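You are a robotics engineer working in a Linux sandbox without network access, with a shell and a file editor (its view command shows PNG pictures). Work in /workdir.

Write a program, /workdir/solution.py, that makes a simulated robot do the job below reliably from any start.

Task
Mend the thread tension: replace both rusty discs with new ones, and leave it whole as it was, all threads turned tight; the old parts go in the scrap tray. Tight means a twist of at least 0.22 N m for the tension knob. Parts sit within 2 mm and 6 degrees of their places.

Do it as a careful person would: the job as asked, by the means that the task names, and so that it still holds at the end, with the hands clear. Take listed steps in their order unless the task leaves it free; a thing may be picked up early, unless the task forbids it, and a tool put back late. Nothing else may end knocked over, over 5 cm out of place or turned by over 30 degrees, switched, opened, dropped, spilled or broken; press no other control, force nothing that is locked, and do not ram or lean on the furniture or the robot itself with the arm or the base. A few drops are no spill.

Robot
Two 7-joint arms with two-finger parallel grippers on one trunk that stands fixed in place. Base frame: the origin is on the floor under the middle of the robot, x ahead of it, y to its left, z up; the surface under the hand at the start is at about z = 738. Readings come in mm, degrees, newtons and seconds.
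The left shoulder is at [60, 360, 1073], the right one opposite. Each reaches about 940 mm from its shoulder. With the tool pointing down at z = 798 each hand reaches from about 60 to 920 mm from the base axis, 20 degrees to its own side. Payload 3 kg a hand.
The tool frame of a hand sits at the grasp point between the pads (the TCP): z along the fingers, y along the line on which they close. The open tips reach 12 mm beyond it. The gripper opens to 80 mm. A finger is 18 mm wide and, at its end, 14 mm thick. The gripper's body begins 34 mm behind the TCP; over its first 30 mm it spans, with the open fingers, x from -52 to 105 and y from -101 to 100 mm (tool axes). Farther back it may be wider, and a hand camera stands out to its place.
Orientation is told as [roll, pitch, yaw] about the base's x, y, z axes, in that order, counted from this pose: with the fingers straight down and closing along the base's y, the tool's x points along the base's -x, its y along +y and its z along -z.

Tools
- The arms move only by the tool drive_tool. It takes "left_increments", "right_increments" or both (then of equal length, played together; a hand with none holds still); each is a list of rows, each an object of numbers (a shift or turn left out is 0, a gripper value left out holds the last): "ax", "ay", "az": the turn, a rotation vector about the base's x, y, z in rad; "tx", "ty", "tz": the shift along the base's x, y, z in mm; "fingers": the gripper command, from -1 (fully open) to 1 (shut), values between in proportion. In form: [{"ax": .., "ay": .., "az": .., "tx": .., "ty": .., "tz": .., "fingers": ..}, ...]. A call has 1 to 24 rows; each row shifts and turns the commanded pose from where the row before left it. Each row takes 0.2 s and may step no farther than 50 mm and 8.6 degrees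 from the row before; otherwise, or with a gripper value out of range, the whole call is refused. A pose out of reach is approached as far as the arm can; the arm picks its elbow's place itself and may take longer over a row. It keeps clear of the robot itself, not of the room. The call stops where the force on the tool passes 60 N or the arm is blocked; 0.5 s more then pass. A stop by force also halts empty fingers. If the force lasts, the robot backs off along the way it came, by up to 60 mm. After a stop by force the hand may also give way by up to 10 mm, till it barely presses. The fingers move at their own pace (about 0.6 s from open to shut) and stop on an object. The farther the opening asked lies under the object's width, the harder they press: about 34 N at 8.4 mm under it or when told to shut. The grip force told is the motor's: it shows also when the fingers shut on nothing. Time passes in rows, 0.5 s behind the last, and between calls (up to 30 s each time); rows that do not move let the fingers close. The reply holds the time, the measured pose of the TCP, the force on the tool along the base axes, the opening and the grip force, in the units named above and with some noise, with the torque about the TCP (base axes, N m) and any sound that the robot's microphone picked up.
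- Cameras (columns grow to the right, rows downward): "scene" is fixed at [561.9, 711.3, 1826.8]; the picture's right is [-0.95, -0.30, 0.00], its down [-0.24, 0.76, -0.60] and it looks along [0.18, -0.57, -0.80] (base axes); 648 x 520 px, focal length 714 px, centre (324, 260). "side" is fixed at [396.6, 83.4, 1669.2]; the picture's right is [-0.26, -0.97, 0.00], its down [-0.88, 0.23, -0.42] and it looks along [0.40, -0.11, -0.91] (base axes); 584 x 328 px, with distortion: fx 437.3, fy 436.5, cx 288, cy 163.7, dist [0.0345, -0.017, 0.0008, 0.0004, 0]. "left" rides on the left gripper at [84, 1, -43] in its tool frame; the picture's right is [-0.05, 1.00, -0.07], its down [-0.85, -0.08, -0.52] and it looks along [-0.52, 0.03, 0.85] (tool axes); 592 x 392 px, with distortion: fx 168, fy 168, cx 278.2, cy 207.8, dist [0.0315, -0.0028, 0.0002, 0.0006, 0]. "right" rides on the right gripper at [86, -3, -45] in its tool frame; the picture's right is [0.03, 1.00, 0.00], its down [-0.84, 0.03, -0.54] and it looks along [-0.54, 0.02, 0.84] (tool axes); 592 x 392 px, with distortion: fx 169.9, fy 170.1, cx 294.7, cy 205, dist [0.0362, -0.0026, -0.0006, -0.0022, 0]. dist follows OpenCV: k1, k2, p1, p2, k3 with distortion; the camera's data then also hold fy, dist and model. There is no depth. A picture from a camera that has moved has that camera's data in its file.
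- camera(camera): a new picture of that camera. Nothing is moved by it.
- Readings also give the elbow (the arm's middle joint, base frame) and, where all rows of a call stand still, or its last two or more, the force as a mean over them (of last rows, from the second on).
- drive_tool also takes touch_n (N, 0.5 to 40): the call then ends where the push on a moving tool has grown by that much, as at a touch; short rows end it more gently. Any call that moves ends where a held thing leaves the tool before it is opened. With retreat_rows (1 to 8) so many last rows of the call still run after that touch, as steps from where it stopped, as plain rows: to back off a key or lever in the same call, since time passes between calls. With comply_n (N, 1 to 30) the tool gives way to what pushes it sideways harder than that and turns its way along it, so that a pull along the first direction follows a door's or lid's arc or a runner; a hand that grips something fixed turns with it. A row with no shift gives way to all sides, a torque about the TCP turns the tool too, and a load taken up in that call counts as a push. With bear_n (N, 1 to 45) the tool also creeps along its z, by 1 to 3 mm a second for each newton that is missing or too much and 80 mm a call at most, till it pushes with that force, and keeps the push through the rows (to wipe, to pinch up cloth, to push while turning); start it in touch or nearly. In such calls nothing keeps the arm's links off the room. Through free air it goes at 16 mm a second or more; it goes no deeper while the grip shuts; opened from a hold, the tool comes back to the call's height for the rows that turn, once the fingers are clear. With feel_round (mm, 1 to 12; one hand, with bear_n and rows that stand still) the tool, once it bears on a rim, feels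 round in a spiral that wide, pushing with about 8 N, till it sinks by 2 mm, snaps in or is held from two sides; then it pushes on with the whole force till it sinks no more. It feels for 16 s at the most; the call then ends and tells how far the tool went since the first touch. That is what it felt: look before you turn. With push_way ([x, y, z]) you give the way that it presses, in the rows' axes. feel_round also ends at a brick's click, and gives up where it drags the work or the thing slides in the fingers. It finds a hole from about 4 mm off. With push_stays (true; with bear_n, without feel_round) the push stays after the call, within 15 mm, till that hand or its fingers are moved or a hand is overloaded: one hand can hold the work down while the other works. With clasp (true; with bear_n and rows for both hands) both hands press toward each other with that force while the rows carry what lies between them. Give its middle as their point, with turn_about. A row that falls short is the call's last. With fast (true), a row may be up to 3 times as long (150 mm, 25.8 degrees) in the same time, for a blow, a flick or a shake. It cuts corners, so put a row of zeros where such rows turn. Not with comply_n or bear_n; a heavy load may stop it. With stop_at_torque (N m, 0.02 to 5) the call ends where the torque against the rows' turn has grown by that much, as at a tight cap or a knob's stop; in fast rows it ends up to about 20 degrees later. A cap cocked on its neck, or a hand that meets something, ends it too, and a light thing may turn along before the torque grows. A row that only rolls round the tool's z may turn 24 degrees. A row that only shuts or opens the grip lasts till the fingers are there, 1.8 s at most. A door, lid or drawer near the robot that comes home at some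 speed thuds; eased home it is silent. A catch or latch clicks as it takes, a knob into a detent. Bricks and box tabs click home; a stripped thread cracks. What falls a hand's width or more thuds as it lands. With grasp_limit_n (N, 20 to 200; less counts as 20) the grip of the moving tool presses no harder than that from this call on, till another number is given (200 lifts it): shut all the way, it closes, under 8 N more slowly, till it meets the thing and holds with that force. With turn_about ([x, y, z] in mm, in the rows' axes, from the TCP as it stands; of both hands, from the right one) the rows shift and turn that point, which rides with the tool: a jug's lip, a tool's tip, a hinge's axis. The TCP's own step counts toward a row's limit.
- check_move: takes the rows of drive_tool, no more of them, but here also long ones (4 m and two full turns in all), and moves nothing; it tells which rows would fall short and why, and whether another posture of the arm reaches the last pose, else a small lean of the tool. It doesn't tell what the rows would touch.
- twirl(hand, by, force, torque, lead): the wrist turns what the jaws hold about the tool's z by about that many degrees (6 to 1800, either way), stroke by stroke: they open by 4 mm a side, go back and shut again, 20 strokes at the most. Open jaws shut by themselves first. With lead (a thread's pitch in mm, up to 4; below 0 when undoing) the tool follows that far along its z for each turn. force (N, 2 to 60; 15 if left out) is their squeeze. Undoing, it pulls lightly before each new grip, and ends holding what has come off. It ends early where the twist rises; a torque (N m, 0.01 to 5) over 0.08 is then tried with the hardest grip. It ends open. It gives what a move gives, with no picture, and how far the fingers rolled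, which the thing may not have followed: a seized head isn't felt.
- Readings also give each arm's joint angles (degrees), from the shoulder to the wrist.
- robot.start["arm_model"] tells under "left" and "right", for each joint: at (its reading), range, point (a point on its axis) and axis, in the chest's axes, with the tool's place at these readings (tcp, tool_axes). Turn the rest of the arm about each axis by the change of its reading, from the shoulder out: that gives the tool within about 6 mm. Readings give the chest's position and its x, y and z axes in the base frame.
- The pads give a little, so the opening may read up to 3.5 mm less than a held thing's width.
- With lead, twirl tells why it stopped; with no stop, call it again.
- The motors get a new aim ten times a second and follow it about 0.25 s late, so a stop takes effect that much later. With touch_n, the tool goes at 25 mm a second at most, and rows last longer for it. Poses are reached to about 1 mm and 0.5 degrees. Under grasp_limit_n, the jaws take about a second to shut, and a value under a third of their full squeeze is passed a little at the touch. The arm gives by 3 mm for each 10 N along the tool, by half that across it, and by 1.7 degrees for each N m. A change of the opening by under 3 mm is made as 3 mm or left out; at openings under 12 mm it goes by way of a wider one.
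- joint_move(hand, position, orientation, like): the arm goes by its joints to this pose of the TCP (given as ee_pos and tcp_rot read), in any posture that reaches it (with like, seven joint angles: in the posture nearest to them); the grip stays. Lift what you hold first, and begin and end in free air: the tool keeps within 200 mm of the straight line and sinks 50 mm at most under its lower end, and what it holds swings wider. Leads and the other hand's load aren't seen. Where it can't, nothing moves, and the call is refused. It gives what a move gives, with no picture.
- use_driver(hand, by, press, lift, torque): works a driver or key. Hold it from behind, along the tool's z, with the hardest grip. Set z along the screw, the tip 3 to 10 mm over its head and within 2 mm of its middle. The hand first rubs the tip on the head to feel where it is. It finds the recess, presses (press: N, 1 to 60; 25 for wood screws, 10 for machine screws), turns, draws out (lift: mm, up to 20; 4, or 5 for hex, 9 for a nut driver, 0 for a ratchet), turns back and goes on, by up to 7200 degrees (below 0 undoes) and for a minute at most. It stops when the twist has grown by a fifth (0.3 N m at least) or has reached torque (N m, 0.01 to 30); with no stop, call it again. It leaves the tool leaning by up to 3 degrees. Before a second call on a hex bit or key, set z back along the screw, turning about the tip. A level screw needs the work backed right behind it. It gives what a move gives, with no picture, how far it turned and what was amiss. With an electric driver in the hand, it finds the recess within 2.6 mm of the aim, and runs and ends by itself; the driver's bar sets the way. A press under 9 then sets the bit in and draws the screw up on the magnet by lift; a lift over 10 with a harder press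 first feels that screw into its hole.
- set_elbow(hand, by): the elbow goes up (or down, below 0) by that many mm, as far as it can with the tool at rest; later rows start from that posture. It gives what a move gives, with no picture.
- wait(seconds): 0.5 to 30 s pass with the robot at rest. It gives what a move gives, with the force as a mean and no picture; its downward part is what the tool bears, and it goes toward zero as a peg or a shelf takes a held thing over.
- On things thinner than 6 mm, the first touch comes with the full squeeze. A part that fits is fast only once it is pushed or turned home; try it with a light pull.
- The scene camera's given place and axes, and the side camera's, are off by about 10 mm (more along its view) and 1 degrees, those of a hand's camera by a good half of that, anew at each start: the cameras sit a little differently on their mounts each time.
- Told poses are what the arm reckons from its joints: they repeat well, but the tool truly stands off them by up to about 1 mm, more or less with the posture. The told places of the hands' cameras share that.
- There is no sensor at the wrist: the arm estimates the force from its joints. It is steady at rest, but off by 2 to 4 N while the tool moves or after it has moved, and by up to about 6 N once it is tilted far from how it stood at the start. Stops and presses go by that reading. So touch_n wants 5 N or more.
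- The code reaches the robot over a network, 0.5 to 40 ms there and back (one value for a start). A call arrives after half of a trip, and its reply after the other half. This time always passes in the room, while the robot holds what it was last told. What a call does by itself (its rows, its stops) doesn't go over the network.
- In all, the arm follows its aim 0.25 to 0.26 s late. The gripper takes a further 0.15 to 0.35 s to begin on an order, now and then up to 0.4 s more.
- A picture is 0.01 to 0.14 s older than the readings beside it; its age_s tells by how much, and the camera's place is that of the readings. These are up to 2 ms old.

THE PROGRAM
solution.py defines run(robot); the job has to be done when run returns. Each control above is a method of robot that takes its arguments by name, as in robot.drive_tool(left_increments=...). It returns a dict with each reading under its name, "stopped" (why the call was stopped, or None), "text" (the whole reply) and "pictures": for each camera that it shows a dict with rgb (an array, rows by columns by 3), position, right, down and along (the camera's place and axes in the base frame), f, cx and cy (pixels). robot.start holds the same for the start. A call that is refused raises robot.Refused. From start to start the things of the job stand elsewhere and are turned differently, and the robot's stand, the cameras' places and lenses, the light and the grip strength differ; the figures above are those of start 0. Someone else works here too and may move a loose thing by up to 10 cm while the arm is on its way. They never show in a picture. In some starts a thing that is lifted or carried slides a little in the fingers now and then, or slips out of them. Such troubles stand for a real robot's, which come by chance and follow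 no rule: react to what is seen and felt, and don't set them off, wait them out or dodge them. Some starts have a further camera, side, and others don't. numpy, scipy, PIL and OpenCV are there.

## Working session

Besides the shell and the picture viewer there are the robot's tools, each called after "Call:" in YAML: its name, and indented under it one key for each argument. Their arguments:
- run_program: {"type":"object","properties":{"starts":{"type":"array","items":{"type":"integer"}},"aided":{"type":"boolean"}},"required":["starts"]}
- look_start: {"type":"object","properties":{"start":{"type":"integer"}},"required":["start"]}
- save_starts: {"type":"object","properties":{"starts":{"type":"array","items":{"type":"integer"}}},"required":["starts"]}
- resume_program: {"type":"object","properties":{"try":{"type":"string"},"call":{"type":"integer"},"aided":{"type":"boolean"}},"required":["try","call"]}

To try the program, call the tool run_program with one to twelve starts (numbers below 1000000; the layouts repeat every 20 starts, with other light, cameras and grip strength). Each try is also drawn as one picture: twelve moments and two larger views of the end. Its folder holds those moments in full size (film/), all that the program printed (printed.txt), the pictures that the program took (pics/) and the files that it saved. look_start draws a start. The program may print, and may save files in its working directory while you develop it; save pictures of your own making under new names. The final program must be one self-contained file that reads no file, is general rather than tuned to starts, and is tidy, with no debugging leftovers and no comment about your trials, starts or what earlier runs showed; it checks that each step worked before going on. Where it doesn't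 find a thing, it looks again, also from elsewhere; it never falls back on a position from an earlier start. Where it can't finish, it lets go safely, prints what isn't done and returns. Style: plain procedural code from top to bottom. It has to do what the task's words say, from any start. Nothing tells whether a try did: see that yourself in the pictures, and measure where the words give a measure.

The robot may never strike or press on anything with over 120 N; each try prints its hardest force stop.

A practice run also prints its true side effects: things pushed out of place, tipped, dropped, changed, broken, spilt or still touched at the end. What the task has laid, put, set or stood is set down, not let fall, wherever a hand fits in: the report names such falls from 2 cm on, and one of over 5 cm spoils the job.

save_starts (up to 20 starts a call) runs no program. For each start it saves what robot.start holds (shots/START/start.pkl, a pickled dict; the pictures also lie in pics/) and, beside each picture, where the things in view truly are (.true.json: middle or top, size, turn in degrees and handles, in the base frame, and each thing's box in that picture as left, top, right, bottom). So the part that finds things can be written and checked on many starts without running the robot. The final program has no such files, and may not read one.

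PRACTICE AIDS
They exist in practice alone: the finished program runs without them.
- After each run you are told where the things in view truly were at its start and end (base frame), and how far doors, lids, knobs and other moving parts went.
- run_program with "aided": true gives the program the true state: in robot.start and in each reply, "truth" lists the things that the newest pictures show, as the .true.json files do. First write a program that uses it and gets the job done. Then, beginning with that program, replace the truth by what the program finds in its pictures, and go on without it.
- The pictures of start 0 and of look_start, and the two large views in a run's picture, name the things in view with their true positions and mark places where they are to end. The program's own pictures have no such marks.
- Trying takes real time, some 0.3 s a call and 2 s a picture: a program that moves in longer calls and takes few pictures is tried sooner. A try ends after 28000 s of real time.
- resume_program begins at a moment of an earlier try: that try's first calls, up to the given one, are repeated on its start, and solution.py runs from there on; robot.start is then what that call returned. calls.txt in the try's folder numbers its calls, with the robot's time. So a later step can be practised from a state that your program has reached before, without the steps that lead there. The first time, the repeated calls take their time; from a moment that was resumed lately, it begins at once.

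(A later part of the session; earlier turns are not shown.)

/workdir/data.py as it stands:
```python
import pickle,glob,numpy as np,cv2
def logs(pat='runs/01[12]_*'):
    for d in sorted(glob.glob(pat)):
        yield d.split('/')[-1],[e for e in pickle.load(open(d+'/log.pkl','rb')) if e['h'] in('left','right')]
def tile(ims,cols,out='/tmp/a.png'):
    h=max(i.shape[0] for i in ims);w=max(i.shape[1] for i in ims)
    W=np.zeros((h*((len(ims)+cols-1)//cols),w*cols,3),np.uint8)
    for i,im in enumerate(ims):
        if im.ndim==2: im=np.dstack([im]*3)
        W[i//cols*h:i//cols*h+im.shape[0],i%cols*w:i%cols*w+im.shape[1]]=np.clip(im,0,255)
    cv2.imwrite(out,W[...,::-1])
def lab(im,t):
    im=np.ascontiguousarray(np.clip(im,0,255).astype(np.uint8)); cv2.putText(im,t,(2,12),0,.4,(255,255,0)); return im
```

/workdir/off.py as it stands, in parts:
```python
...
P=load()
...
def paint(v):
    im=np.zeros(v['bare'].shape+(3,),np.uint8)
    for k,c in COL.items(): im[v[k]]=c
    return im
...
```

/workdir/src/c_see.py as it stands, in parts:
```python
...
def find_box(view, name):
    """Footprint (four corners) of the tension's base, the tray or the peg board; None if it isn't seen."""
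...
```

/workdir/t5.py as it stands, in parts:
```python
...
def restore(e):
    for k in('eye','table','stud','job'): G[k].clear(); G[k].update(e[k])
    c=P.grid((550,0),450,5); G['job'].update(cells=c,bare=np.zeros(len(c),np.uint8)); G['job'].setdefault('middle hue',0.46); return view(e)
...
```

```bash
cd /workdir && cat src/c_*.py src/d_*.py
```

```text
# ---------------------------------------------------------------- seeing

def project(view, rays):
    """Pixel (column, row) at which each of the rays from the camera shows."""
    return cv2.projectPoints(rays @ view["axes"].T, np.zeros(3), np.zeros(3), view["lens"], view["dist"])[0][:, 0]


def to_pixels(view, xy, height):
    """Pixel of each of the points at that height, and which of them are in sight."""
    rays = np.c_[xy, np.full(len(xy), height)] - view["place"]
    pixels = project(view, rays)
    inside = np.clip(pixels, 0, np.array(view["rays"].shape[1::-1]) - 1)
    in_sight = (inside == pixels).all(1) & (rays @ view["axes"][2] > 0.414 * np.linalg.norm(rays, axis=1))
    return np.rint(inside).astype(int), in_sight


def to_plane(view, pixels, height):
    """xy at which the rays through the pixels (column, row) meet the level plane at that height."""
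    rays = view["rays"][pixels[:, 1], pixels[:, 0]]
    return view["place"][:2] + rays[:, :2] * (height - view["place"][2]) / np.minimum(rays[:, 2:], -0.05)


def grid(centre, half, pitch):
    steps = np.arange(-half, half + 1, pitch)
    return np.stack(np.meshgrid(steps, steps), -1).reshape(-1, 2) + np.asarray(centre[:2], float)


def brush(view, width):
    """A round kernel that is as wide in the picture as that many mm on the table."""
    size = 1 + 2 * int(width / 2 * view["lens"][0, 0] / view["place"][2])
    return cv2.getStructuringElement(cv2.MORPH_ELLIPSE, (size, size))


def coils(view, light):
    """Small dark things with their gaps filled, cut out at half of their contrast to what is round them."""
    solid = cv2.morphologyEx(light, cv2.MORPH_OPEN, brush(view, 5))
    depth = cv2.morphologyEx(solid, cv2.MORPH_BLACKHAT, brush(view, 32))
    deepest = cv2.dilate(cv2.blur(depth, brush(view, 14).shape), brush(view, 32))
    return (depth > deepest / 2) & (deepest > 0.4)


def look(hand):
    """Take a picture with the hand's camera and sort its pixels by material.

    Colours are judged as logarithms against the table's, which cancels light, shade and colour cast.
    """
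    picture = bot.camera(camera=hand)["pictures"][hand]
    eye.setdefault(hand, (picture["position"] - position(hand)) @ orientation(hand))
    place = position(hand) + orientation(hand) @ eye[hand]
    axes = np.array([picture["right"], picture["down"], picture["along"]], float)
    lens = np.array([[picture["f"], 0, picture["cx"]], [0, picture.get("fy", picture["f"]), picture["cy"]], [0, 0, 1]])
    dist = np.array(picture.get("dist", np.zeros(5)), float)
    rows, columns = picture["rgb"].shape[:2]
    pixels = np.stack(np.meshgrid(np.arange(columns), np.arange(rows)), -1).astype(float)
    flat = cv2.undistortPoints(pixels.reshape(-1, 1, 2), lens, dist).reshape(rows, columns, 2)
    rays = np.dstack([flat, np.ones((rows, columns))]) @ axes
    view = {"place": place - np.array([0, 0, table[hand]]), "axes": axes, "lens": lens, "dist": dist, "rays": rays}

    red, green, blue = np.log(cv2.GaussianBlur(picture["rgb"].astype(np.float32), (0, 0), 1) + 8).transpose(2, 0, 1)
    near, in_sight = to_pixels(view, grid((max(place[0], 480), place[1]), 160, 8), 0)
    u, v = near[in_sight].T
    light, reddish, yellowish = (c - np.median(c[v, u]) for c in ((red + green + blue) / 3, red - green, green - blue))
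    warm = reddish + yellowish
    hue = reddish / np.maximum(warm, 0.1)
    in_tool = rays @ orientation(hand)
    before_fingers = in_tool[..., 2] > -0.76 * in_tool[..., 0]
    view.update({
        "light": light, "warm": warm, "hue": hue,
        "whole": cv2.erode(before_fingers.astype(np.uint8), np.ones((7, 7)), borderValue=0) > 0,
        "bare": (abs(reddish) < 0.08) & (abs(yellowish) < 0.08) & (warm < 0.08) & (light > -0.6) & before_fingers,
        "steel": binary_fill_holes((warm > 0.08) & (reddish > 0)) & (warm < 0.45) & (reddish > -0.1),
        "green": (reddish < -0.13) & (light < -0.3),
        "brown": warm > 0.45,
        "brass": (warm > 0.45) | ((warm > 55 / view["place"][2]) & (light < -0.5)),
        "rust": (warm > 0.45) & (hue > 0.4),
        "dark": binary_fill_holes(binary_closing((light < -0.75) & (reddish > -0.08) & (warm < 0.45), iterations=2)),
        "coils": coils(view, light) & (reddish > -0.1) & (warm < 0.45),
    })
    update_map(view)
    return view


def update_map(view):
    """Note where the table is bare, and where the tension's base, the tray and the peg board stand."""
    pixels, in_sight = to_pixels(view, job["cells"], 0)
    u, v = pixels.T
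    in_sight &= view["whole"][v, u]
    job["bare"][in_sight] = cv2.medianBlur(view["bare"].astype(np.uint8), 7)[v, u][in_sight]
    for name, slant in (("base", 0), ("tray", 2), ("board", 1)):
        footprint = find_box(view, name)
        if footprint is None:
            continue
        if name not in job or distance(footprint.mean(0), view["place"]) < slant * view["place"][2]:
            job[name] = footprint


def outlines(view, material, smooth):
    """Convex outlines, as pixels, of the patches that are wholly in sight and over about smooth mm wide."""
    mask = cv2.morphologyEx(view[material].astype(np.uint8), cv2.MORPH_OPEN, brush(view, smooth))
    contours = cv2.findContours(mask, cv2.RETR_EXTERNAL, cv2.CHAIN_APPROX_SIMPLE)[0]
    hulls = [cv2.convexHull(contour)[:, 0] for contour in contours]
    return [hull for hull in hulls if cv2.contourArea(hull) > 40 and view["whole"][hull[:, 1], hull[:, 0]].all()]


def share(view, material, xy, height=0):
    """The share of the points that show this material."""
    pixels, in_sight = to_pixels(view, xy, height)
    return float(np.mean(view[material][pixels[:, 1], pixels[:, 0]] & in_sight))


def patch_colour(view, outline):
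    """Warmth and hue of the warmer half of the patch within the outline."""
    patch = cv2.fillConvexPoly(np.zeros(view["hue"].shape, np.uint8), outline, 1) > 0
    patch &= view["warm"] >= min(0.45, np.median(view["warm"][patch]))
    return np.median(view["warm"][patch]), np.median(view["hue"][patch])


def circle(count):
    angles = np.arange(count) * 2 * np.pi / count
    return np.c_[np.cos(angles), np.sin(angles)]


def find_box(view, name):
    """Footprint (four corners) of the tension's base, the tray or the peg board; None if it isn't seen."""
    material, height, length, width = FIXTURES[name]
    found, least = None, 0.55
    for outline in outlines(view, material, 4.5):
        box = cv2.minAreaRect(to_plane(view, outline, height).astype(np.float32))
        warm, hue = patch_colour(view, outline)
        broad_and_yellow = min(box[1]) / max(box[1]) + 0.2 * warm - hue > 0.5
        if material == "brown" and broad_and_yellow != (name == "tray"):
            continue
        misfit = abs(np.log(max(box[1]) / length)) + abs(np.log(min(box[1]) / width))
        filled = share(view, material, grid(box[0], 25, 5), height) > 0.15
        if misfit < least and filled and share(view, "bare", box[0] + 0.7 * length * circle(36)) > 0.3:
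            found, least = cv2.boxPoints(box), misfit
    return found


def body(rims, seat=0, tilt=0, heading=0):
    """Points round the rims of a part that stands on the seat, or has tipped over by tilt toward heading."""
    points = np.vstack([np.c_[radius * circle(36), np.full(36, height)] for radius, height in rims]) * job["scale"]
    if tilt:
        points[:, 2] -= points[[0, -1], 2].mean()
        points = Rotation.from_euler("yz", [tilt, heading], degrees=True).apply(points)
        points[:, 2] -= points[:, 2].min()
    return points + (0, 0, seat)


def fit_body(view, outline, points, half=None):
    """xy at which the body shows that outline, and how badly it fits there. Only one half may be trusted."""
    camera, level = view["place"], points[:, 2].mean()
    seen = to_plane(view, outline, level)
    xy = seen.mean(0)
    normals = circle(36)
    if half == "end" or (half and distance(xy, camera) > 0.35 * camera[2]):
        way = {"near": camera[:2] - xy, "far": xy - camera[:2], "end": np.linalg.svd(seen - xy)[2][0]}[half]
        normals = normals[normals @ way / np.linalg.norm(way) > -0.25]
    terms = np.c_[normals, np.ones(len(normals))]
    weights = np.ones(len(normals))
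    for _ in range(8):
        shown = camera[:2] + (points[:, :2] + xy - camera[:2]) * (level - camera[2]) / (points[:, 2:] - camera[2])
        excess = (seen @ normals.T).max(0) - (shown @ normals.T).max(0)
        change = np.linalg.lstsq(terms * weights[:, None], excess * weights, rcond=None)[0]
        errors = terms @ change - excess
        weights = 1 / np.hypot(1, errors / 0.4)
        xy = xy + change[:2]
    return xy, float(np.mean(abs(errors)) + abs(change[2]) / 2)


def hole_depth(view, xy, height):
    """How much darker than its surroundings the darkest spot near that point is."""
    (u, v), (ring_u, ring_v) = (to_pixels(view, p, height)[0].T for p in (grid(xy, 2, 1), xy + 8 * circle(24)))
    return np.percentile(view["light"][ring_v, ring_u], 25) - view["light"][v, u].min()


def find_stack(view, near, within):
    """xy of the stud, from the rusty discs on it; None if they aren't seen."""
    for outline in outlines(view, "brown", 3):
        xy, misfit = fit_body(view, outline, body([(15, POST_TOP + 1), (15, DISCS_TOP - 1)]), "near")
        if distance(xy, near) < within and misfit < 2.5:
            job.setdefault("middle hue", patch_colour(view, outline)[1])  # between brass and rust
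            return xy
    return None


def inside(name, xy):
    """How deep the point lies in the footprint of the base, the tray or the board; below 0 outside."""
    return cv2.pointPolygonTest(job[name], (float(xy[0]), float(xy[1])), True)


def lengthwise(name):
    """The long side of the base, the tray or the board as a vector that points to the left."""
    side = max(np.diff(job[name], axis=0), key=np.linalg.norm)
    return side if side[1] > 0 else -side


def on_tension(points):
    """xy of points that are given from the stud, along and across the tension."""
    x, y = lengthwise("base") / np.linalg.norm(lengthwise("base"))
    return stud["left"] + job["scale"] * np.array(points) @ [[x, y], [y, -x]]


def on_table(view, xy):
    """Whether a thing seen at xy has table round it, rather than floor, board or leaflet."""
    around = [p for p in xy + 35 * circle(36) if all(inside(name, p) < -12 for name in FIXTURES)]
    if len(around) < 4 or xy[0] > max(job[name][:, 0].max() for name in FIXTURES) + 45:
        return False
    return inside("board", xy) < 0 and inside("base", xy) < 6 and share(view, "bare", around) > 0.5


def from_pegs(xy):
    """How far the point is from the nearer of the board's two pegs."""
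    return min(distance(xy, job["board"].mean(0) + along * lengthwise("board")) for along in (-0.26, 0.26))


def seat_of(view, outline, kind):
    """Height of what the part with that outline rests on: a peg, the board, the tension's plate or the table."""
    peg, board, plate = (height * job["scale"] for height in (PEG_SEAT, BOARD_TOP, PLATE_TOP))
    if kind != "disc":
        return plate if inside("base", to_plane(view, outline, plate).mean(0)) > 10 else 0
    if from_pegs(to_plane(view, outline, peg).mean(0)) < 10:
        return peg
    return board if inside("board", to_plane(view, outline, board).mean(0)) > -3 else 0


def fit_tipped(view, outline, rims, seat, tilts):
    """The best fit of a part that has tipped over by one of the tilts."""
    fits = []
    for tilt in tilts:
        for heading in range(-180, 180, 10):
            xy, misfit = fit_body(view, outline, body(rims, seat, tilt, heading))
            fits.append({"xy": xy, "seat": seat, "misfit": misfit, "upright": False, "heading": heading})
    return min(fits, key=lambda part: part["misfit"])


def judge(view, outline, kind):
    """Where and how a part of that kind would lie to show that outline, and how badly it fits."""
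    _, _, rims, half = LOOKS[kind]
    seat = seat_of(view, outline, kind)
    xy, misfit = fit_body(view, outline, body(rims, seat), half)
    hole = hole_depth(view, xy, seat + TALL[kind] * job["scale"])
    part = tipped = {"xy": xy, "seat": seat, "misfit": misfit, "upright": True, "heading": None}
    if kind in ("cup", "rusty"):
        redder = patch_colour(view, outline)[1] - job["middle hue"]
        part["misfit"] += 20 * max(0, redder if kind == "cup" else -redder)
    elif kind == "disc":
        part["misfit"] += 0 if seat else 5 * max(0, 0.35 - hole)
        if misfit > 1.6 and inside("board", xy) > -20:  # it may lean on the board or on a peg
            tipped = fit_tipped(view, outline, rims, min(seat, BOARD_TOP * job["scale"]), (25, 40, 55, 70))
            tipped["misfit"] += 1.25
    elif kind == "knob" and hole > 0.8:
        part["upright"] = False
    else:
        tipped = fit_tipped(view, outline, rims, seat, [90])
        tipped["misfit"] *= 0.65  # a lying part fits its model less well
    return tipped if tipped["misfit"] < part["misfit"] else part


def find_on_plate(view):
    """A new disc on the tension's plate. Being of its colour, it is told by its hole and rim, seen from above."""
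    scale = job["scale"]
    places = grid(stud["left"], 75, 1)
    pixels, in_sight = to_pixels(view, places, (PLATE_TOP + 3) * scale)
    light = view["light"][pixels[:, 1], pixels[:, 0]].reshape(151, 151)
    rings = (np.rint(radius * scale * circle(24)).astype(int) for radius in (1, 10, 13, 15, 17))
    hole, face, *rim = (np.array([np.roll(light, shift, (0, 1)).ravel() for shift in ring]) for ring in rings)
    score = np.minimum(face.mean(0) - hole.mean(0), 4 * np.median(np.ptp(rim, axis=0), axis=0)) - 3 * face.std(0)
    beside_post = abs(np.linalg.norm(places - stud["left"], axis=1) / scale - 36) < 16
    steep = np.linalg.norm(places - view["place"][:2], axis=1) < 0.65 * view["place"][2]
    score *= in_sight & beside_post & steep & (face.mean(0) > -0.6)
    part = {"xy": places[score.argmax()], "seat": PLATE_TOP * scale, "misfit": 2, "upright": True, "heading": None}
    return [part] if score.max() > 0.15 else []


def find_on_base(view):
    """Whatever lies half under the plate on the nearer end of the tension's base, where it hides the green."""
    xy = min(on_tension([(61, 0), (-61, 0)]), key=lambda end: distance(end, view["place"]))
    part = {"xy": xy, "seat": BASE_TOP, "misfit": 3}
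    return [part] if share(view, "green", grid(xy, 5, 2), BASE_TOP + 2) < 0.4 else []


def find_parts(view, kind):
    """All loose parts of that kind in the picture, except rusty discs that are in the tray."""
    rival = {"disc": "knob", "cup": "rusty", "rusty": "cup"}.get(kind, kind)
    parts = find_on_plate(view) if kind == "disc" else []
    for outline in outlines(view, *LOOKS[kind][:2]):
        spread = to_plane(view, outline, 10)
        if distance(spread.mean(0), view["place"]) > 1.5 * view["place"][2] or np.ptp(spread, axis=0).max() > 80:
            continue
        part = judge(view, outline, kind)
        xy = part["xy"]
        if kind == "spring" and share(view, "dark", grid(xy, 6, 2), 12) < 0.2:
            continue
        if part["seat"] > 0:
            likely = kind in ("rusty", "disc") and distance(xy, stud["left"]) > 18
        elif inside("tray", xy) > 8:
            likely = kind not in ("rusty", "cup")
        else:
            likely = (on_table(view, xy)
                      and (kind in ("cup", "spring") or share(view, "dark", xy + 9 * circle(12), TALL[kind]) < 0.6)
                      and part["misfit"] < judge(view, outline, rival)["misfit"] + 1)
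        if likely and part["misfit"] < 3:
            parts.append(part)
    return parts


# ---------------------------------------------------------------- getting to know the table

def survey():
    """Look the table over from high above until the tension, the tray and the peg board have all been seen."""
    places = ((520, 60), (330, 120), (330, -120), (540, -100), (460, -280), (460, 280), (620, 220), (620, -220))
    for count, xy in enumerate(places):
        travel(nearest_hand(xy), xy, height=290)
        look(nearest_hand(xy))
        if count >= 3 and all(name in job for name in FIXTURES):
            return
    raise RuntimeError("the tension, the scrap tray or the peg board was not found")


def free_spot(near, room):
    """The place closest to near with that much bare table all round, on this side of the tension."""
    cells, size = job["cells"], int(np.sqrt(len(job["cells"])))
    clearance = CELL * cv2.distanceTransform(job["bare"].reshape(size, size), cv2.DIST_L2, 5).ravel()
    shortfall = np.maximum(room - clearance, 0) + np.maximum(cells[:, 0] - job["base"].mean(0)[0] + 150, 0)
    return cells[np.argmin(np.linalg.norm(cells - near, axis=1) + 100 * shortfall)]


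def pad_rays(hand):
    """For both fingers: the corner where the dark pad meets the light finger at the tip, and the camera's ray to it.

    Both are in tool axes. A corner that isn't seen is left out.
    """
    view = look(hand)
    ys, zs = np.meshgrid(np.arange(-25, 25, 0.2), np.arange(-35, 35, 0.2))
    sightings = []
    for side in (-1, 1):
        corner = np.array([PAD[0], side * (gap(hand) / 2 + PAD[1]), PAD[2]])
        rays = corner + np.dstack([0 * ys, side * ys, zs]) - eye[hand]
        pixels = project(view, rays.reshape(-1, 3) @ orientation(hand).T).reshape(*ys.shape, 2)
        light = cv2.remap(view["light"], pixels.astype(np.float32), None, cv2.INTER_LINEAR, None, cv2.BORDER_REPLICATE)
        tip_edge = np.roll(cv2.blur(np.gradient(light, axis=0), (21, 7)), 18, axis=1)
        outer_edge = np.roll(cv2.blur(np.gradient(light, axis=1), (7, 15)), 14, axis=0)
        sharpness = np.sqrt(np.maximum(tip_edge, 0) * np.maximum(outer_edge, 0))
        sharpness[:20] = sharpness[:, :20] = 0
        if sharpness.max() > 0.035:
            sharpness[zs < zs[sharpness > 0.035].max() - 3] = 0
            ray = rays.reshape(-1, 3)[sharpness.argmax()]
            sightings.append((corner, ray / np.linalg.norm(ray)))
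    return sightings


def calibrate(hand):
    """Feel the height of the table, and work out where the camera sits from how it sees the pads."""
    for y in (150, 40, 260):
        travel(hand, free_spot((420, y * SIDE[hand]), 110), opening=24)
        move(hand, height=45)
        if not touch_down(hand, -20) or abs(position(hand)[2] - TIP - TABLE) > 17:
            continue
        table[hand] = position(hand)[2] - TIP
        move(hand, height=24)
        sightings = []
        for opening in (24, 76):
            set_fingers(hand, opening)
            sightings += pad_rays(hand)
        if len(sightings) < 2:
            continue
        across = np.vstack([np.eye(3) - np.outer(ray, ray) for _, ray in sightings])
        offsets = np.hstack([corner - (corner @ ray) * ray for corner, ray in sightings])
        place = np.linalg.lstsq(across, offsets, rcond=None)[0]
        if np.abs(across @ place - offsets).max() < 1.5:
            eye[hand] = place
            return
    if table[hand] == TABLE:
        raise RuntimeError("the %s hand did not feel the table" % hand)
    print("The %s camera does not show the pads; going on with its told place." % hand)


def nearest_hand(xy):
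    return "left" if xy[1] > 0 else "right"


def probe(hand):
    """Height of the topmost part on the stud, felt with the finger tips on either side of the stud."""
    travel(hand, stud[hand], lean=30, opening=13)
    touch_down(hand, (POST_TOP - 8) * job["scale"] + TIP)
    top = height_of(hand) - 15
    move(hand, height=clear_height(), step=20)
    return top


def find_tension():
    """Find the stud and the size of the tension. Returns the hand that is to work on it."""
    middle = job["base"].mean(0)
    hand = nearest_hand(middle)
    for shift in ((0, 0), (-30, 40), (-30, -40)):
        travel(hand, middle + shift, opening=70)
        view = look(hand)
        xy = find_stack(view, middle, 45)
        if xy is not None:
            stud[hand] = xy
            job["scale"] = probe(hand) / KNOB_TOP
            xy = find_stack(view, middle, 45)
        if xy is not None:
            stud.update(left=xy, right=xy)
            job["base"] = on_tension(np.array([(1, 1), (1, -1), (-1, -1), (-1, 1)]) * BASE_HALF).astype(np.float32)
            return hand
    raise RuntimeError("the rusty discs were not seen")
```

```bash
cd /workdir && cat src/e_*.py src/f_*.py
```

```text
# ---------------------------------------------------------------- handling loose parts

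def holding(hand, kind):
    """Whether the fingers stand as far apart as that part is wide."""
    return abs(gap(hand) + 1.3 - 2 * RADIUS[kind] * job["scale"]) < 3


def carry(hand, kind, xy, yaw=0, lean=None):
    """Bring the held part over xy. False if it slipped out on the way."""
    width = gap(hand)
    arrived = travel(hand, xy, yaw, lean, step=20)
    job["last place"][kind] = position(hand)[:2]
    return arrived and abs(gap(hand) - width) < 3


def let_go(hand):
    set_fingers(hand, min(max(gap(hand), 20) + 12, 46))
    move(hand, height=clear_height(), step=20)


def lift_off(hand, height):
    """Draw the gripped part straight up. False, with the hand open and clear, if it stayed behind."""
    if gap(hand) > 12 and move(hand, height=height, step=5, touch_n=20) and gap(hand) > 12:
        return True
    let_go(hand)
    return False


def set_down(hand):
    """Lower the held part until it stands, and leave it there."""
    move(hand, height=55, step=20)
    touch_down(hand, 0)
    let_go(hand)


def set_aside(hand, kind, yaw=0, lean=None):
    """Put whatever is in the fingers on bare table before the tension."""
    for _ in range(3):
        if set_fingers(hand, 0) < 12:
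            return
        if kind == "cup" and holding(hand, "spring"):
            kind = "spring"
        spot = free_spot(stud[hand] + (-180, {"knob": 80, "spring": -80}.get(kind, 0)), 60)
        if carry(hand, kind, spot):
            look(hand)
            if carry(hand, kind, free_spot(spot, 55), yaw, lean):
                set_down(hand)
                return


def tip_over(hand, kind):
    """Set the held part down tilted so far that it tips onto its next side."""
    set_aside(hand, kind, 70 * SIDE[hand], -50)


def search(kind, doubtful):
    """Look for a loose part where it was last, then all over the table and behind the tension. None if it isn't seen.

    What is seen at the doubtful places counts only if there is nothing else.
    """
    last = job["last place"].get(kind, stud["left"] - (60, 0))
    x, y = stud["left"]
    poses = ((last - (30, 0), 0, 0), ((x - 120, y), 240, 0), ((x - 30, y + 170), 180, 0), ((400, 200), 240, 0),
             ((x - 30, y - 170), 180, 0), ((400, -200), 240, 0), ((x, y), 0, 0), ((x, y - 40), 0, 90),
             ((x, y + 40), 0, -90))
    seen = []
    for xy, height, yaw in poses:
        hand = min(HANDS, key=lambda h: (least_lean(h, xy, TIP), distance(position(h), xy)))
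        travel(hand, xy, yaw, 0, least_lean(hand, xy, TIP), height, opening=60)
        view = look(hand)
        parts = find_parts(view, kind) + (find_on_base(view) if yaw else [])
        for part in sorted(parts, key=lambda part: part["misfit"] + distance(part["xy"], last) / 200):
            if all(distance(part["xy"], place) > 20 for place in doubtful):
                return part
        seen += parts
    return min(seen, key=lambda part: part["misfit"], default=None)


def draw_out(xy):
    """With the finger tips, draw what lies at xy off the end of the tension's base onto the table."""
    outward = (xy - stud["left"]) / distance(xy, stud["left"])
    hand = nearest_hand(outward)
    travel(hand, xy + 30 * outward, np.degrees(np.arctan2(outward[1], outward[0])), lean=-38, opening=0)
    if move(hand, height=50, step=5, touch_n=8) and move(hand, xy, 31, step=5, touch_n=8) and touch_down(hand, 15):
        move(hand, xy + 45 * outward, step=3, bear_n=8, push_way=[0, 0, -1])
        aim_here(hand)
    move(hand, position(hand)[:2] + 25 * outward, height_of(hand) + 30, step=10)


def look_closely(hand, kind, part, lean):
    """A near picture of the part, and the part as seen in it, or None.

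    What can topple is seen from above, and what the tension could hide from the side.
    """
    xy, yaw = part["xy"] + (eye[hand][0] - 28 if kind in ("knob", "spring") else 0, 0), 0
    beyond, beside = part["xy"] - stud[hand]
    if not part["seat"] and beyond > 0 and abs(beside) < 110:
        xy, yaw = stud[hand] + (10, beside), -90 if beside > 0 else 90
    travel(hand, xy, yaw, 0, max(lean, least_lean(hand, xy, 100)), opening=2 * RADIUS[kind] * job["scale"] + 14)
    lowest = 105 if distance(xy, stud[hand]) < 140 or kind in ("knob", "spring") else 70
    if distance(xy, stud[hand]) < 80:
        lowest = clear_height() - 15
    move(hand, height=max(part["seat"] + 70 + 2 * aim[hand]["tilt"], lowest), still=1)
    view = look(hand)
    parts = [seen for seen in find_parts(view, kind) if distance(seen["xy"], part["xy"]) < 30]
    return view, min(parts, key=lambda seen: distance(seen["xy"], part["xy"]), default=None)


def grip_point(part, yaw, lean):
    """x, y and height of the TCP when the finger tips are at the foot of the part."""
    return np.r_[part["xy"], part["seat"] + 2] - 8 * attitude(yaw, lean)[:, 2]


def room_at_tension(part, yaw, lean):
    """How far the hand stays from the tension when it grips the part in that way."""
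    square = grid((0, 0), 10, 1) / 10
    levels = ((square * BASE_HALF, BASE_TOP), (square * PLATE_HALF, PLATE_TOP),
              (RADIUS["disc"] * circle(12), DISCS_TOP), (5 * circle(6), STUD_TOP))
    points = np.vstack([np.c_[on_tension(shape), np.full(len(shape), top * job["scale"])] for shape, top in levels])
    tcp = grip_point(part, yaw, lean) + (0, 0, 3)
    x, y, z = ((points[points[:, 2] > part["seat"]] - tcp) @ attitude(yaw, lean)).T
    return min(np.max([low - x, x - high, abs(y) - half, z - end], axis=0).min() for low, high, half, end in HAND_SHAPE)


def plan_grip(hand, view, kind, part, least, tried):
    """The yaw and lean that leave most room for the fingers, keep the hand off the tension and haven't failed yet."""
    fingers = np.array([(x, side * (RADIUS[kind] + y)) for x in (-8, 0, 8) for y in (7, 14, 21) for side in (-1, 1)])
    costs = {}
    for yaw in range(-100, 101, 10):
        needed = least_lean(hand, part["xy"], part["seat"] + TIP, yaw)
        cost = abs(yaw) / 400 + 0.6 * sum(abs(yaw - other) < 25 for other in tried) + 10 * (needed > most_lean(part))
        tips = part["xy"] + fingers @ attitude(yaw, 0)[:2, :2].T
        cost -= min(1, min(map(from_pegs, tips)) / 18) if part["seat"] else share(view, "bare", tips)
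        if part["heading"] is not None:
            cost += {0: 0, 90: 0.4}.get((yaw - part["heading"]) % 180, 100)
        for more in (0, 7, 14):
            lean = min(max(least, needed) + more, most_lean(part)) if part["upright"] else 17
            costs[yaw, lean] = cost + lean / 100 + max(0, 6 - room_at_tension(part, yaw, lean)) / 4
    return min(costs, key=costs.get)


def most_lean(part):
    """How far the hand may lean at that part before its body meets the table."""
    return min(13 + 0.6 * part["seat"], 24)


def pick_up(hand, kind, part, yaw, lean):
    """Grip the part by its rim. Returns how far its foot is ahead of and above the TCP; None if it was missed."""
    foot = np.r_[part["xy"], part["seat"]]
    grip = grip_point(part, yaw, lean)
    move(hand, grip, yaw=yaw, lean=lean, tilt=0)
    careful = {"step": 5, "touch_n": 8} if distance(foot, stud[hand]) < 130 else {}
    if not move(hand, height=foot[2] + 52, **careful):
        return None
    settle(hand)
    on_peg = part["seat"] == PEG_SEAT * job["scale"]
    if not move(hand, height=grip[2] if on_peg else foot[2] + TIP + 10, step=5, touch_n=8):
        return None
    if not on_peg:
        touched = touch_down(hand, foot[2] + TIP - 5)  # the fingers may pass beside the plate or the board
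        move(hand, height=(height_of(hand) if touched else foot[2] + TIP + lean / 8) + (5 if kind == "knob" else 0.7))
    set_fingers(hand, 0)
    if (part["heading"] is None or kind == "disc") and not holding(hand, kind):
        let_go(hand)
        return None
    hold = np.array([(position(hand) - foot) @ attitude(yaw, 0)[:, 0], 0, foot[2] - height_of(hand)])
    return hold if lift_off(hand, height_of(hand) + 20) else None


def fetch(kind, leans):
    """Find the part, stand it upright if need be, and pick it up.

    leans tells for each hand what lean it needs at the goal. A part that no fit hand reaches is first brought
    nearer by the other. Returns the hand and its hold as pick_up tells it; None if no such part is seen.
    """
    doubtful, tried = [], []
    for _ in range(14):
        part = search(kind, doubtful)
        if part is None:
            return None
        if part["seat"] == BASE_TOP:
            draw_out(part["xy"])
            continue
        limit = most_lean(part)
        reach = {h: least_lean(h, part["xy"], part["seat"] + TIP) for h in HANDS}
        hand = min(HANDS, key=lambda h: (reach[h] > limit, max(reach[h], leans[h]), h != job["hand"]))
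        if reach[hand] > limit:
            raise RuntimeError("the %s lies out of reach" % kind)
        lean = max(reach[hand], leans[hand] if leans[hand] <= limit else 0)
        view, seen = look_closely(hand, kind, part, lean)
        if seen is None:
            doubtful.append(part["xy"])
            continue
        job["last place"][kind] = seen["xy"]
        yaw, lean = plan_grip(hand, view, kind, seen, lean, tried)
        hold = pick_up(hand, kind, seen, yaw, lean)
        tried = tried + [yaw] if hold is None else []
        if hold is None:
            continue
        if seen["upright"] and leans[hand] <= limit:
            return hand, hold
        if seen["upright"] or kind == "disc":
            set_aside(hand, kind)
        else:
            tip_over(hand, kind)
    raise RuntimeError("the %s could not be picked up" % kind)


# ---------------------------------------------------------------- taking apart

def unscrew(hand, top):
    """Turn the knob off in half turns, and end holding it."""
    tilt = least_lean(hand, stud[hand], top)
    travel(hand, stud[hand], lean=0, tilt=tilt, opening=48)
    move(hand, yaw=-90, turn=20)
    settle(hand)
    height = top - 8 * job["scale"]
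    move(hand, height=height, step=5, touch_n=10)
    for stroke in range(30):
        set_fingers(hand, 0)
        if not holding(hand, "knob"):
            return
        before = position(hand)
        height += 0.5
        turned = move(hand, height=height, yaw=90, turn=20, still=2)
        after = position(hand)
        if turned and stroke < 5:
            stud.update(dict.fromkeys(HANDS, (before + after)[:2] / 2))
        elif turned:
            move(hand, height=height + 5, step=1.5, still=2)
            if position(hand)[2] - after[2] > 3:
                return
        move(hand, stud[hand], height, lean=0, tilt=tilt)
        set_fingers(hand, gap(hand) + 13)
        move(hand, yaw=-90, turn=20)
        settle(hand)
    raise RuntimeError("the knob does not come off")


def take_off_knob(hand, top):
    unscrew(hand, top)
    if lift_off(hand, clear_height()):
        set_aside(hand, "knob")


def take_off_cup(hand):
    """Grip the cup just above the discs, and set it aside with the spring standing in it."""
    travel(hand, stud[hand], lean=least_lean(hand, stud[hand], STUD_TOP), opening=40)
    if move(hand, height=DISCS_TOP * job["scale"] + 1.3 + TIP, step=5, touch_n=8):
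        settle(hand)
    set_fingers(hand, 0)
    if lift_off(hand, clear_height()):
        set_aside(hand, "cup")


def tray_pose(hand):
    """Where, and with what yaw and lean, this hand lays something into the tray."""
    xy, yaw = job["tray"].mean(0), 0
    if least_lean(hand, xy, 18) > 13:
        outward = (xy - (60, 360 * SIDE[hand])) / distance(xy, (60, 360 * SIDE[hand]))
        xy, yaw = xy - 12 * outward, np.clip(np.degrees(np.arcsin(outward[1])), -25, 25)
    return xy, yaw, least_lean(hand, xy, 18, yaw)


def lay_in_tray(hand):
    """Lay the held old disc or discs into the tray, coming in low; or on the table if this arm doesn't reach it."""
    grip_lean = aim[hand]["lean"]
    for _ in range(3):
        seen_at, _, lean = tray_pose(hand)
        if lean > 20 or not carry(hand, "rusty", seen_at - (95, 0), lean=10):
            break
        look(hand)
        xy, yaw, lean = tray_pose(hand)
        if lean <= 20 and distance(xy, seen_at) < 30:
            lowered = move(hand, height=50, yaw=yaw, lean=np.clip(grip_lean, lean, 20), step=20)
            if not (lowered and gap(hand) > 12 and move(hand, xy, step=20)):
                break
            touch_down(hand, 0)
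            let_go(hand)
            return
    set_aside(hand, "rusty")


def take_off_discs(hand, top):
    """Grip the old discs together and scrap them. The hand leans, so that its palm passes beside the stud."""
    grip = np.r_[stud[hand], (POST_TOP * job["scale"] + top) / 2] - 7 * attitude(0, 30)[:, 2]
    travel(hand, grip, lean=30, opening=2 * RADIUS["rusty"] * job["scale"] + 11)
    move(hand, height=grip[2], step=5, touch_n=8)
    if height_of(hand) > grip[2] + 5:
        return
    set_fingers(hand, 0)
    if not holding(hand, "rusty"):
        let_go(hand)
    elif lift_off(hand, clear_height()):
        lay_in_tray(hand)


def take_apart(hand):
    """Take the topmost part off the stud, again and again, until the stud is bare. Returns the post's height."""
    top = KNOB_TOP * job["scale"]
    for _ in range(14):
        level = top / job["scale"]
        if abs(level - SPRING_TOP) < 4:
            job["scale"] = top / SPRING_TOP  # surer than the knob, which may have sat short of tight
        if level > STUD_TOP:
            take_off_knob(hand, top)
        elif level > DISCS_TOP + 4:
            take_off_cup(hand)
        else:
            travel(hand, stud[hand], opening=60)
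            if level < POST_TOP + 2 and find_stack(look(hand), stud[hand], 8) is None:
                return top
            take_off_discs(hand, top)
        top = probe(hand)
    raise RuntimeError("the stud could not be cleared")


def both_in_tray():
    """Whether two rusty discs lie in the tray: seen side by side, or felt to lie one on the other."""
    hand = min(HANDS, key=lambda h: least_lean(h, job["tray"].mean(0), TIP) - SIDE[h] * job["tray"].mean(0)[1])
    travel(hand, job["tray"].mean(0), opening=13)
    view = look(hand)
    patches = [to_plane(view, outline, 8) for outline in outlines(view, "rust", 14)]
    patches = [patch for patch in patches if inside("tray", patch.mean(0)) > 8]
    if not patches:
        return False
    xy, radius = cv2.minEnclosingCircle(np.vstack(patches).astype(np.float32))
    if radius > 1.4 * RADIUS["rusty"] * job["scale"]:
        return True
    travel(hand, xy)
    move(hand, height=45, step=20)
    touch_down(hand, TIP)
    top = height_of(hand) - TIP - aim[hand]["lean"] / 8
    return top > TRAY_FLOOR + 1.5 * TALL["rusty"] * job["scale"]


def scrap_strays():
    """Bring rusty discs that lie outside the tray into it, as far as they can be found and picked up."""
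    for _ in range(5):
        job["last place"]["rusty"] = stud[job["hand"]]
        try:
            held = fetch("rusty", {hand: tray_pose(hand)[2] - 7 for hand in HANDS})
        except RuntimeError:
            return
        if held is None:
            return
        lay_in_tray(held[0])


# ---------------------------------------------------------------- putting together

def on_stud(hand):
    """Whether the stud stands in the held part, which then can be shifted neither forward nor back."""
    xy, height = position(hand)[:2], height_of(hand) + 0.5
    ends = []
    for shift in (2.5, -2.5):
        move(hand, xy + (shift, 0), height, step=2.5)
        ends.append(position(hand)[0])
    move(hand, (np.mean(ends), xy[1]))
    return ends[0] - ends[1] < 3.2


def thread_on(hand, hold):
    """Lower the held part onto the tip of the stud and feel for its hole. True once the stud is in it."""
    contact = STUD_TOP * job["scale"] - hold[2]
    move(hand, stud[hand] - hold[:2], contact + 10, step=20)
    settle(hand)
    if gap(hand) > 12:
        touch_down(hand, contact - 6)
    if gap(hand) < 12:
        return False
    if on_stud(hand):
        return True
    contact = height_of(hand)
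    drive(hand, [{}] * 3, bear_n=8, feel_round=5, push_way=[0, 0, -1])
    aim_here(hand)
    return height_of(hand) < contact - 2 and on_stud(hand)


def fit(kind, seat):
    """Fetch the part and slide it down the stud. If the stud doesn't find its hole, it goes back on the table."""
    leans = {h: least_lean(h, stud[h], seat + TIP) if kind == "disc" or h == job["hand"] else 90 for h in HANDS}
    held = fetch(kind, leans)
    if held is None:
        raise RuntimeError("the %s was not found" % kind)
    hand, hold = held
    if carry(hand, kind, stud[hand], lean=aim[hand]["lean"]) and thread_on(hand, hold):
        move(hand, height=max(seat - hold[2] - 3, STUD_TOP * job["scale"] - PALM + 0.5), step=3, touch_n=8)
        let_go(hand)
    elif lift_off(hand, clear_height()):
        set_aside(hand, kind)


def turn_a_little(hand):
    """Turn on by four degrees and tell the torque at rest."""
    move(hand, yaw=aim[hand]["yaw"] - 4, still=2)
    return now[hand + "_torque"][2]


def tighten(hand):
    """Grip the knob and turn it in small steps, never back. True if it was felt to be tight."""
    idle = np.mean([turn_a_little(hand) for _ in range(6)])
    set_fingers(hand, 0)
    twists = [0, 0]
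    for _ in range(24):
        twists.append(turn_a_little(hand) - idle)
        if np.median(twists[-3:]) > 3 * TIGHT:
            return True
    return np.percentile(twists, 80) > 1.4 * TIGHT  # slipping fingers still drive it at each of its corners


def screw_on(hand, top):
    """Run the knob down in half turns until it resists, then tighten it. True if it ended tight."""
    height = top - 8 * job["scale"]
    tilt = least_lean(hand, stud[hand], top)
    travel(hand, stud[hand], lean=0, tilt=tilt, opening=46)
    move(hand, height=height, step=5, touch_n=10)
    resists = tight = False
    for _ in range(26):
        move(hand, stud[hand], height, lean=0, tilt=tilt)
        move(hand, yaw=90, turn=20)
        settle(hand)
        if resists:
            resists, tight = False, tighten(hand)
        else:
            set_fingers(hand, 0)
            move(hand, height=height - 1.5)
            free = move(hand, height=height - 2, yaw=-90, turn=10, stop_at_torque=0.45)
            resists = not free or now[hand + "_torque"][2] > 0.28
            height = max(height - 0.5, (KNOB_TOP - 8) * job["scale"])
        if tight or not holding(hand, "knob"):
            break
        set_fingers(hand, gap(hand) + 13)
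    let_go(hand)
    return tight


def put_together(hand, post):
    """Feel the height of the stack and do what comes next, again and again, until the knob is down and tight."""
    top, tight = post, False
    for _ in range(16):
        level = POST_TOP + (top - post) / job["scale"]
        if level < DISCS_TOP - 2:
            job["last place"]["disc"] = job["board"].mean(0)
            fit("disc", top)
        elif level < DISCS_TOP + 4:
            fit("cup", top)
        elif level < DISCS_TOP + TALL["cup"] + 4:
            fit("spring", top - TALL["cup"] / 2)
        elif abs(level - SPRING_TOP) < 2.2:
            fit("knob", STUD_TOP * job["scale"] - 5)
        elif level < KNOB_TOP - 6:
            take_off_cup(hand)
        elif not tight:
            tight = screw_on(hand, top)
        elif level > KNOB_TOP + 2:
            tight = False
            take_off_knob(hand, top)
        else:
            return
        top = probe(hand)
    raise RuntimeError("the parts are not all back on the stud and tight")


# ---------------------------------------------------------------- the job

def stand_back():
    """Let go of what is still held, on the table if it has been lifted, and take both hands clear."""
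    for hand in HANDS:
        aim_here(hand)
        if now[hand + "_finger_force"] > 10 and gap(hand) > 12:
            if height_of(hand) > clear_height() - 5:
                set_aside(hand, "part")
            let_go(hand)
    for hand in HANDS:
        park(hand)


def run(robot):
    global bot
    bot = robot
    now.update(robot.start)
    cells = grid((550, 0), 450, CELL)
    job.update({"scale": 1.07, "last place": {}, "cells": cells, "bare": np.zeros(len(cells), np.uint8)})
    for hand in HANDS:
        table[hand] = TABLE
        aim_here(hand)

    post, scrapped, whole = None, False, False
    try:
        survey()
        for hand in HANDS:
            calibrate(hand)
        job["hand"] = find_tension()
        post = take_apart(job["hand"])
        scrap_strays()
        scrapped = both_in_tray()
        put_together(job["hand"], post)
        whole = True
    except (RuntimeError, robot.Refused) as trouble:
        print("Stopped:", trouble)
    stand_back()

    if post is None:
        print("Not done: the rusty discs are not off the stud.")
    if not scrapped:
        print("Not done: the rusty discs are not both in the scrap tray.")
    if not whole:
        print("Not done: the tension is not whole and tight with two new discs.")
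```

```bash
cd /workdir && cat t5.py; echo ------; cat t38.py; echo ------; cat t39.py; echo -----; cat dev_log.py; echo -----; cat dev_place.py; echo ----; cat ed.py; cat last.sh
```

```text
from off import *
def restore(e):
    for k in('eye','table','stud','job'): G[k].clear(); G[k].update(e[k])
    c=P.grid((550,0),450,5); G['job'].update(cells=c,bare=np.zeros(len(c),np.uint8)); G['job'].setdefault('middle hue',0.46); return view(e)
if __name__=='__main__':
  n,L=next(logs('runs/013_start4')); ims=[]
  for e in [e for e in L if 'search' in e['tag'] or 'pick_up' in e['tag']][:5]:
    v=restore(e); print(P.find_parts(v,'rusty'),[P.fit_cylinder(v,o,1,6) for o in P.outlines(v,'rust',3)]); ims+=[e['pic']['rgb'],paint(v)]
  tile(ims[:2]+ims[-2:],2)
------
from t5 import *
import multiprocessing as mp,re
cv2.setNumThreads(1)
def f(d):
    n,L=next(logs(d)); o=[]
    M=[e for e in L if e['stud'] and 'tray' in e['job'] and 'board' in e['job']]
    if not M or np.shape(M[0]['job']['tray'])!=(4,2): return o
    ref={k:np.median([e['job'][k].mean(0) for e in M[:9]],axis=0) for k in('tray','board')}
    for i,e in enumerate(L[:28]):
        if 'pad_rays' in e['tag']: continue
        v=restore(e)
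        for x in P.outlines(v,'brown',4.5):
            box=cv2.minAreaRect(P.to_plane(v,x,12).astype(np.float32))
            if max(box[1])<75: continue
            k=next((k for k in ref if P.distance(box[0],ref[k])<45),'other')
            ok=P.share(v,'brown',P.grid(box[0],25,5),12)>.15 and P.share(v,'bare',box[0]+92*P.circle(36))>.3
            if ok: o.append((k,*P.patch_colour(v,x),max(box[1]),min(box[1]),P.distance(box[0],v['place'])/v['place'][2],e['tag'].startswith('survey'),n,i))
    return o
if __name__=='__main__':
    D={re.search(r'start(\d+)',x)[1]:x[:-8] for x in sorted(glob.glob('runs/0[2-5]*/log.pkl'))}
    with mp.Pool(2) as p: R=sum(p.map(f,list(D.values()),1),[])
    pickle.dump(R,open('/tmp/R38.pkl','wb')); print(len(D),len(R))
------
from t5 import *
n,L=next(logs('runs/057_start272')); ims=[]
E=[e for e in L if 'both_in' in e['tag']]+L[-2:]
for e in E:
    v=restore(e); print(e['tag'],v['place']-np.r_[P.stud['left'],0],P.find_parts(v,'disc'))
    for o in P.outlines(v,'steel',9):
        sp=P.to_plane(v,o,10)
        if P.distance(sp.mean(0),P.stud['left'])<130:
            p=P.judge(v,o,'disc'); print('  ',np.ptp(sp,axis=0),p['xy']-P.stud['left'],round(p['misfit'],1),P.on_table(v,p['xy']))
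    ims+=[e['pic']['rgb'],paint(v)]
tile(ims[0::2]+ims[1::2],3)
-----


# ===================== development only
import pickle as _pk, sys as _sys, traceback as _tb, types as _ty
_LOG=[]; _TR=open('trace.txt','w'); _truth=[]
np.set_printoptions(precision=1,suppress=True,linewidth=250,legacy='1.25')
def _t(*a): print(now.get('time'),*a,file=_TR,flush=True)
def _who():
    f=_sys._getframe(2); o=[]
    while f:
        n=f.f_code.co_name
        if n in globals() and n not in('drive','move','run','mend','look') and n[0]!='_': o.append(n)
        f=f.f_back
    return '<'.join(o[:3])
def _short(x):
    if isinstance(x,dict): return '{view}' if 'rays' in x else '{'+' '.join(f'{k}:{_short(v)}' for k,v in x.items() if k!='outline')+'}'
    if isinstance(x,(list,tuple)): return '('+', '.join(map(_short,x))+')'
    if isinstance(x,float): return '%.2f'%x
    return str(x).replace('\n','')
def _wrap(n):
    f=globals()[n]
    def _g(*a,**k):
        r=f(*a,**k); _t('*',n,_short(a),'->',_short(r)); return r
    globals()[n]=_g
for _n in 'both_in_tray draw_out find_on_base plan_grip tighten probe find_stack find_parts search pick_up fetch on_stud thread_on set_aside screw_on lift_off calibrate free_spot unscrew'.split():
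    if _n in globals(): _wrap(_n)
_run=run
def _hook(kw): pass
def run(robot):
    def _drive(**kw):
        _hook(kw)
        r=robot.drive_tool(**kw); h='left' if 'left_increments' in kw else 'right'
        ex=[l[:110] for l in r['text'].split('\n') if not l.startswith(('left_','right_','time','chest','taken','stops so')) and 'joints allow' not in l and 'as much as was asked' not in l and not l.startswith('stopped')]+(['STOP',r['stopped'][:70]] if r['stopped'] else [])
        p=np.array(r[h+'_ee_pos']); print(r['time'],' ',h[0],_who(),len(kw[h+'_increments']),p-[0,0,table[h]],'e',p-aim[h]['point'],r[h+'_tcp_rot'],'F',r[h+'_force'],'Tz',r[h+'_torque'][2],'g',r[h+'_finger_gap'],*ex,file=_TR,flush=True)
        return r
    def _cam(camera):
        r=robot.camera(camera=camera); _truth[:]=r.get('truth',[])
        _LOG.append(dict(tag=_who(),h=camera,pic=r['pictures'][camera],truth=r.get('truth',[]),now={k:v for k,v in now.items() if k.startswith(('left','right','time'))},eye=dict(eye),table=dict(table),stud=dict(stud),job=_pk.loads(_pk.dumps({k:v for k,v in job.items() if k not in('cells','bare')}))))
        _t('# pic',len(_LOG)-1,camera,_who(),*[f"{t['name'][-6:].replace(' ','_')}{[int(v) for v in t['centre']]}{t['tilt'] or ''}".replace(' ','') for t in _truth if 'centre' in t and t['name']!='leaflet'])
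        return r
    try: _run(_ty.SimpleNamespace(start=robot.start,drive_tool=_drive,camera=_cam,wait=robot.wait,Refused=robot.Refused,joint_move=robot.joint_move,check_move=robot.check_move))
    except Exception: print(_tb.format_exc()[-700:])
    finally: _pk.dump(_LOG,open('log.pkl','wb')); _t('* end',_short({k:v for k,v in job.items() if k in('scale','knob top')}),_short(eye),_short(table),_short(stud))
-----
# put discs at awkward places instead of their goal
_rng=np.random.default_rng(); _todo={'rusty':list(_rng.permutation(['end','behind']))[:1],'disc':list(_rng.permutation(['end','behind','front','side']))[:3]}
_fit0=fit
_n=[0]
def fit(kind,seat):
    _n[0]=seat>(POST_TOP+2)*job['scale']
    if kind=='cup': raise RuntimeError('discs ok')
    return _fit0(kind,seat)
_carry0=carry
def carry(hand,kind,xy,*a,**k):
    if _todo.get(kind) and (kind=='rusty' or _n[0]) and aim[hand]['lean']<(31 if kind=='rusty' else 10):
        w=_todo[kind][0]; L=aim[hand]['lean']; s=SIDE[hand]
        if w in('end','side'):
            to=on_tension([(s*_rng.uniform(54,62),0) if w=='end' else (s*_rng.uniform(76,88),_rng.uniform(-30,30))])[0]; out=(to-stud[hand])/distance(to,stud[hand]); yaw=np.degrees(np.arctan2(-out[1],-out[0])); lean=25
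            travel(hand,to+30*out,np.clip(yaw,-100,100),lean); move(hand,height=42,step=5,touch_n=8); move(hand,to+4*out,28,step=3,touch_n=8)
        else:
            to=on_tension([(_rng.choice([-1,1])*_rng.uniform(15,50),_rng.uniform(54,64)*(1 if w=='behind' else -1))])[0]; out=np.zeros(2)
            lean=least_lean(hand,to,30)
            if lean>10: _todo[kind].pop(0); return _carry0(hand,kind,xy,*a,**k)
            travel(hand,to,0,lean if w=='behind' else max(lean,13)); move(hand,height=26,step=5,touch_n=8)
        _todo[kind].pop(0); _t('* DROP left the tool',w,to-stud[hand]); set_fingers(hand,gap(hand)+8); move(hand,position(hand)[:2]+25*out,50); move(hand,height=clear_height()); set_fingers(hand,0)
        job['last place'][kind]=stud[hand]
        return False
    return _carry0(hand,kind,xy,*a,**k)
----
import re,glob
def setfn(name,code):
    """replace (or delete) a top-level function in src/"""
    for f in sorted(glob.glob('/workdir/src/*.py')):
        s=open(f).read(); m=re.search(r'^def %s\(.*?(?=^def |^# -|\Z)'%name,s,re.S|re.M)
        if m:
            open(f,'w').write(s[:m.start()]+(code.strip('\n')+'\n\n\n' if code.strip() else '')+s[m.end():]); return
    raise SystemExit('no function '+name)
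def sub(a,b):
    n=0
    for f in sorted(glob.glob('/workdir/src/*.py')):
        s=open(f).read(); n+=s.count(a); open(f,'w').write(s.replace(a,b))
    if n!=1: print('!! sub count',n,a[:60])
cd /workdir; date; python rep.py "$(ls -d runs/* | tail -1 | cut -c1-8)*" | sed -E "s/'stop:fit<put_together': [0-9],? ?//; s/'stop:thread_on<fit<put_together': [0-9],? ?//" | grep -v '^ *{}$'
```

```bash
cd /workdir && cat off.py && cat > t40.py <<'E'
from t5 import *
n,L=next(logs('runs/057_start272')); ims=[]
for i,e in enumerate(L):
    v=restore(e)
    tr=[t for t in e['truth'] if 'tray' in t['name']]
    fb=P.find_box(v,'tray')
    if fb is not None:
        s=np.linalg.norm(np.diff(fb,axis=0),axis=1)[:2]
        print(i,e['tag'],fb.mean(0),s,[ (t['name'],np.round(t['centre']),t.get('size'),t['tilt']) for t in e['truth'] if 'tray' in t['name'] or 'rust' in t['name'] or 'old' in t['name']])
e=[e for e in L if 'both_in' in e['tag']][0]; v=restore(e)
tile([e['pic']['rgb'],paint(v)],2)
E
python t40.py
```

```text
# offline harness: run the program's perception on logged pictures
from data import *
import types,sys
G={}
def load():
    exec(''.join(open(f).read() for f in sorted(glob.glob('src/*.py'))),G); return types.SimpleNamespace(**G)
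P=load()
def T(e,n): return [t for t in e['truth'] if t['name']==n and 'centre' in t]
def view(e):
    G['bot']=types.SimpleNamespace(camera=lambda camera:{'pictures':{camera:e['pic']}}); P.now.update(e['now']); return P.look(e['h'])
COL=dict(bare=(60,60,90),steel=(255,255,255),green=(0,255,0),brown=(200,130,0),rust=(255,0,0),dark=(255,0,255))
def paint(v):
    im=np.zeros(v['bare'].shape+(3,),np.uint8)
    for k,c in COL.items(): im[v[k]]=c
    return im
np.set_printoptions(precision=1,suppress=True,linewidth=200)Traceback (most recent call last):
  File "/workdir/t40.py", line 9, in <module>
    print(i,e['tag'],fb.mean(0),s,[ (t['name'],np.round(t['centre']),t.get('size'),t['tilt']) for t in e['truth'] if 'tray' in t['name'] or 'rust' in t['name'] or 'old' in t['name']])
                                                        ~^^^^^^^^^^
KeyError: 'centre'
```

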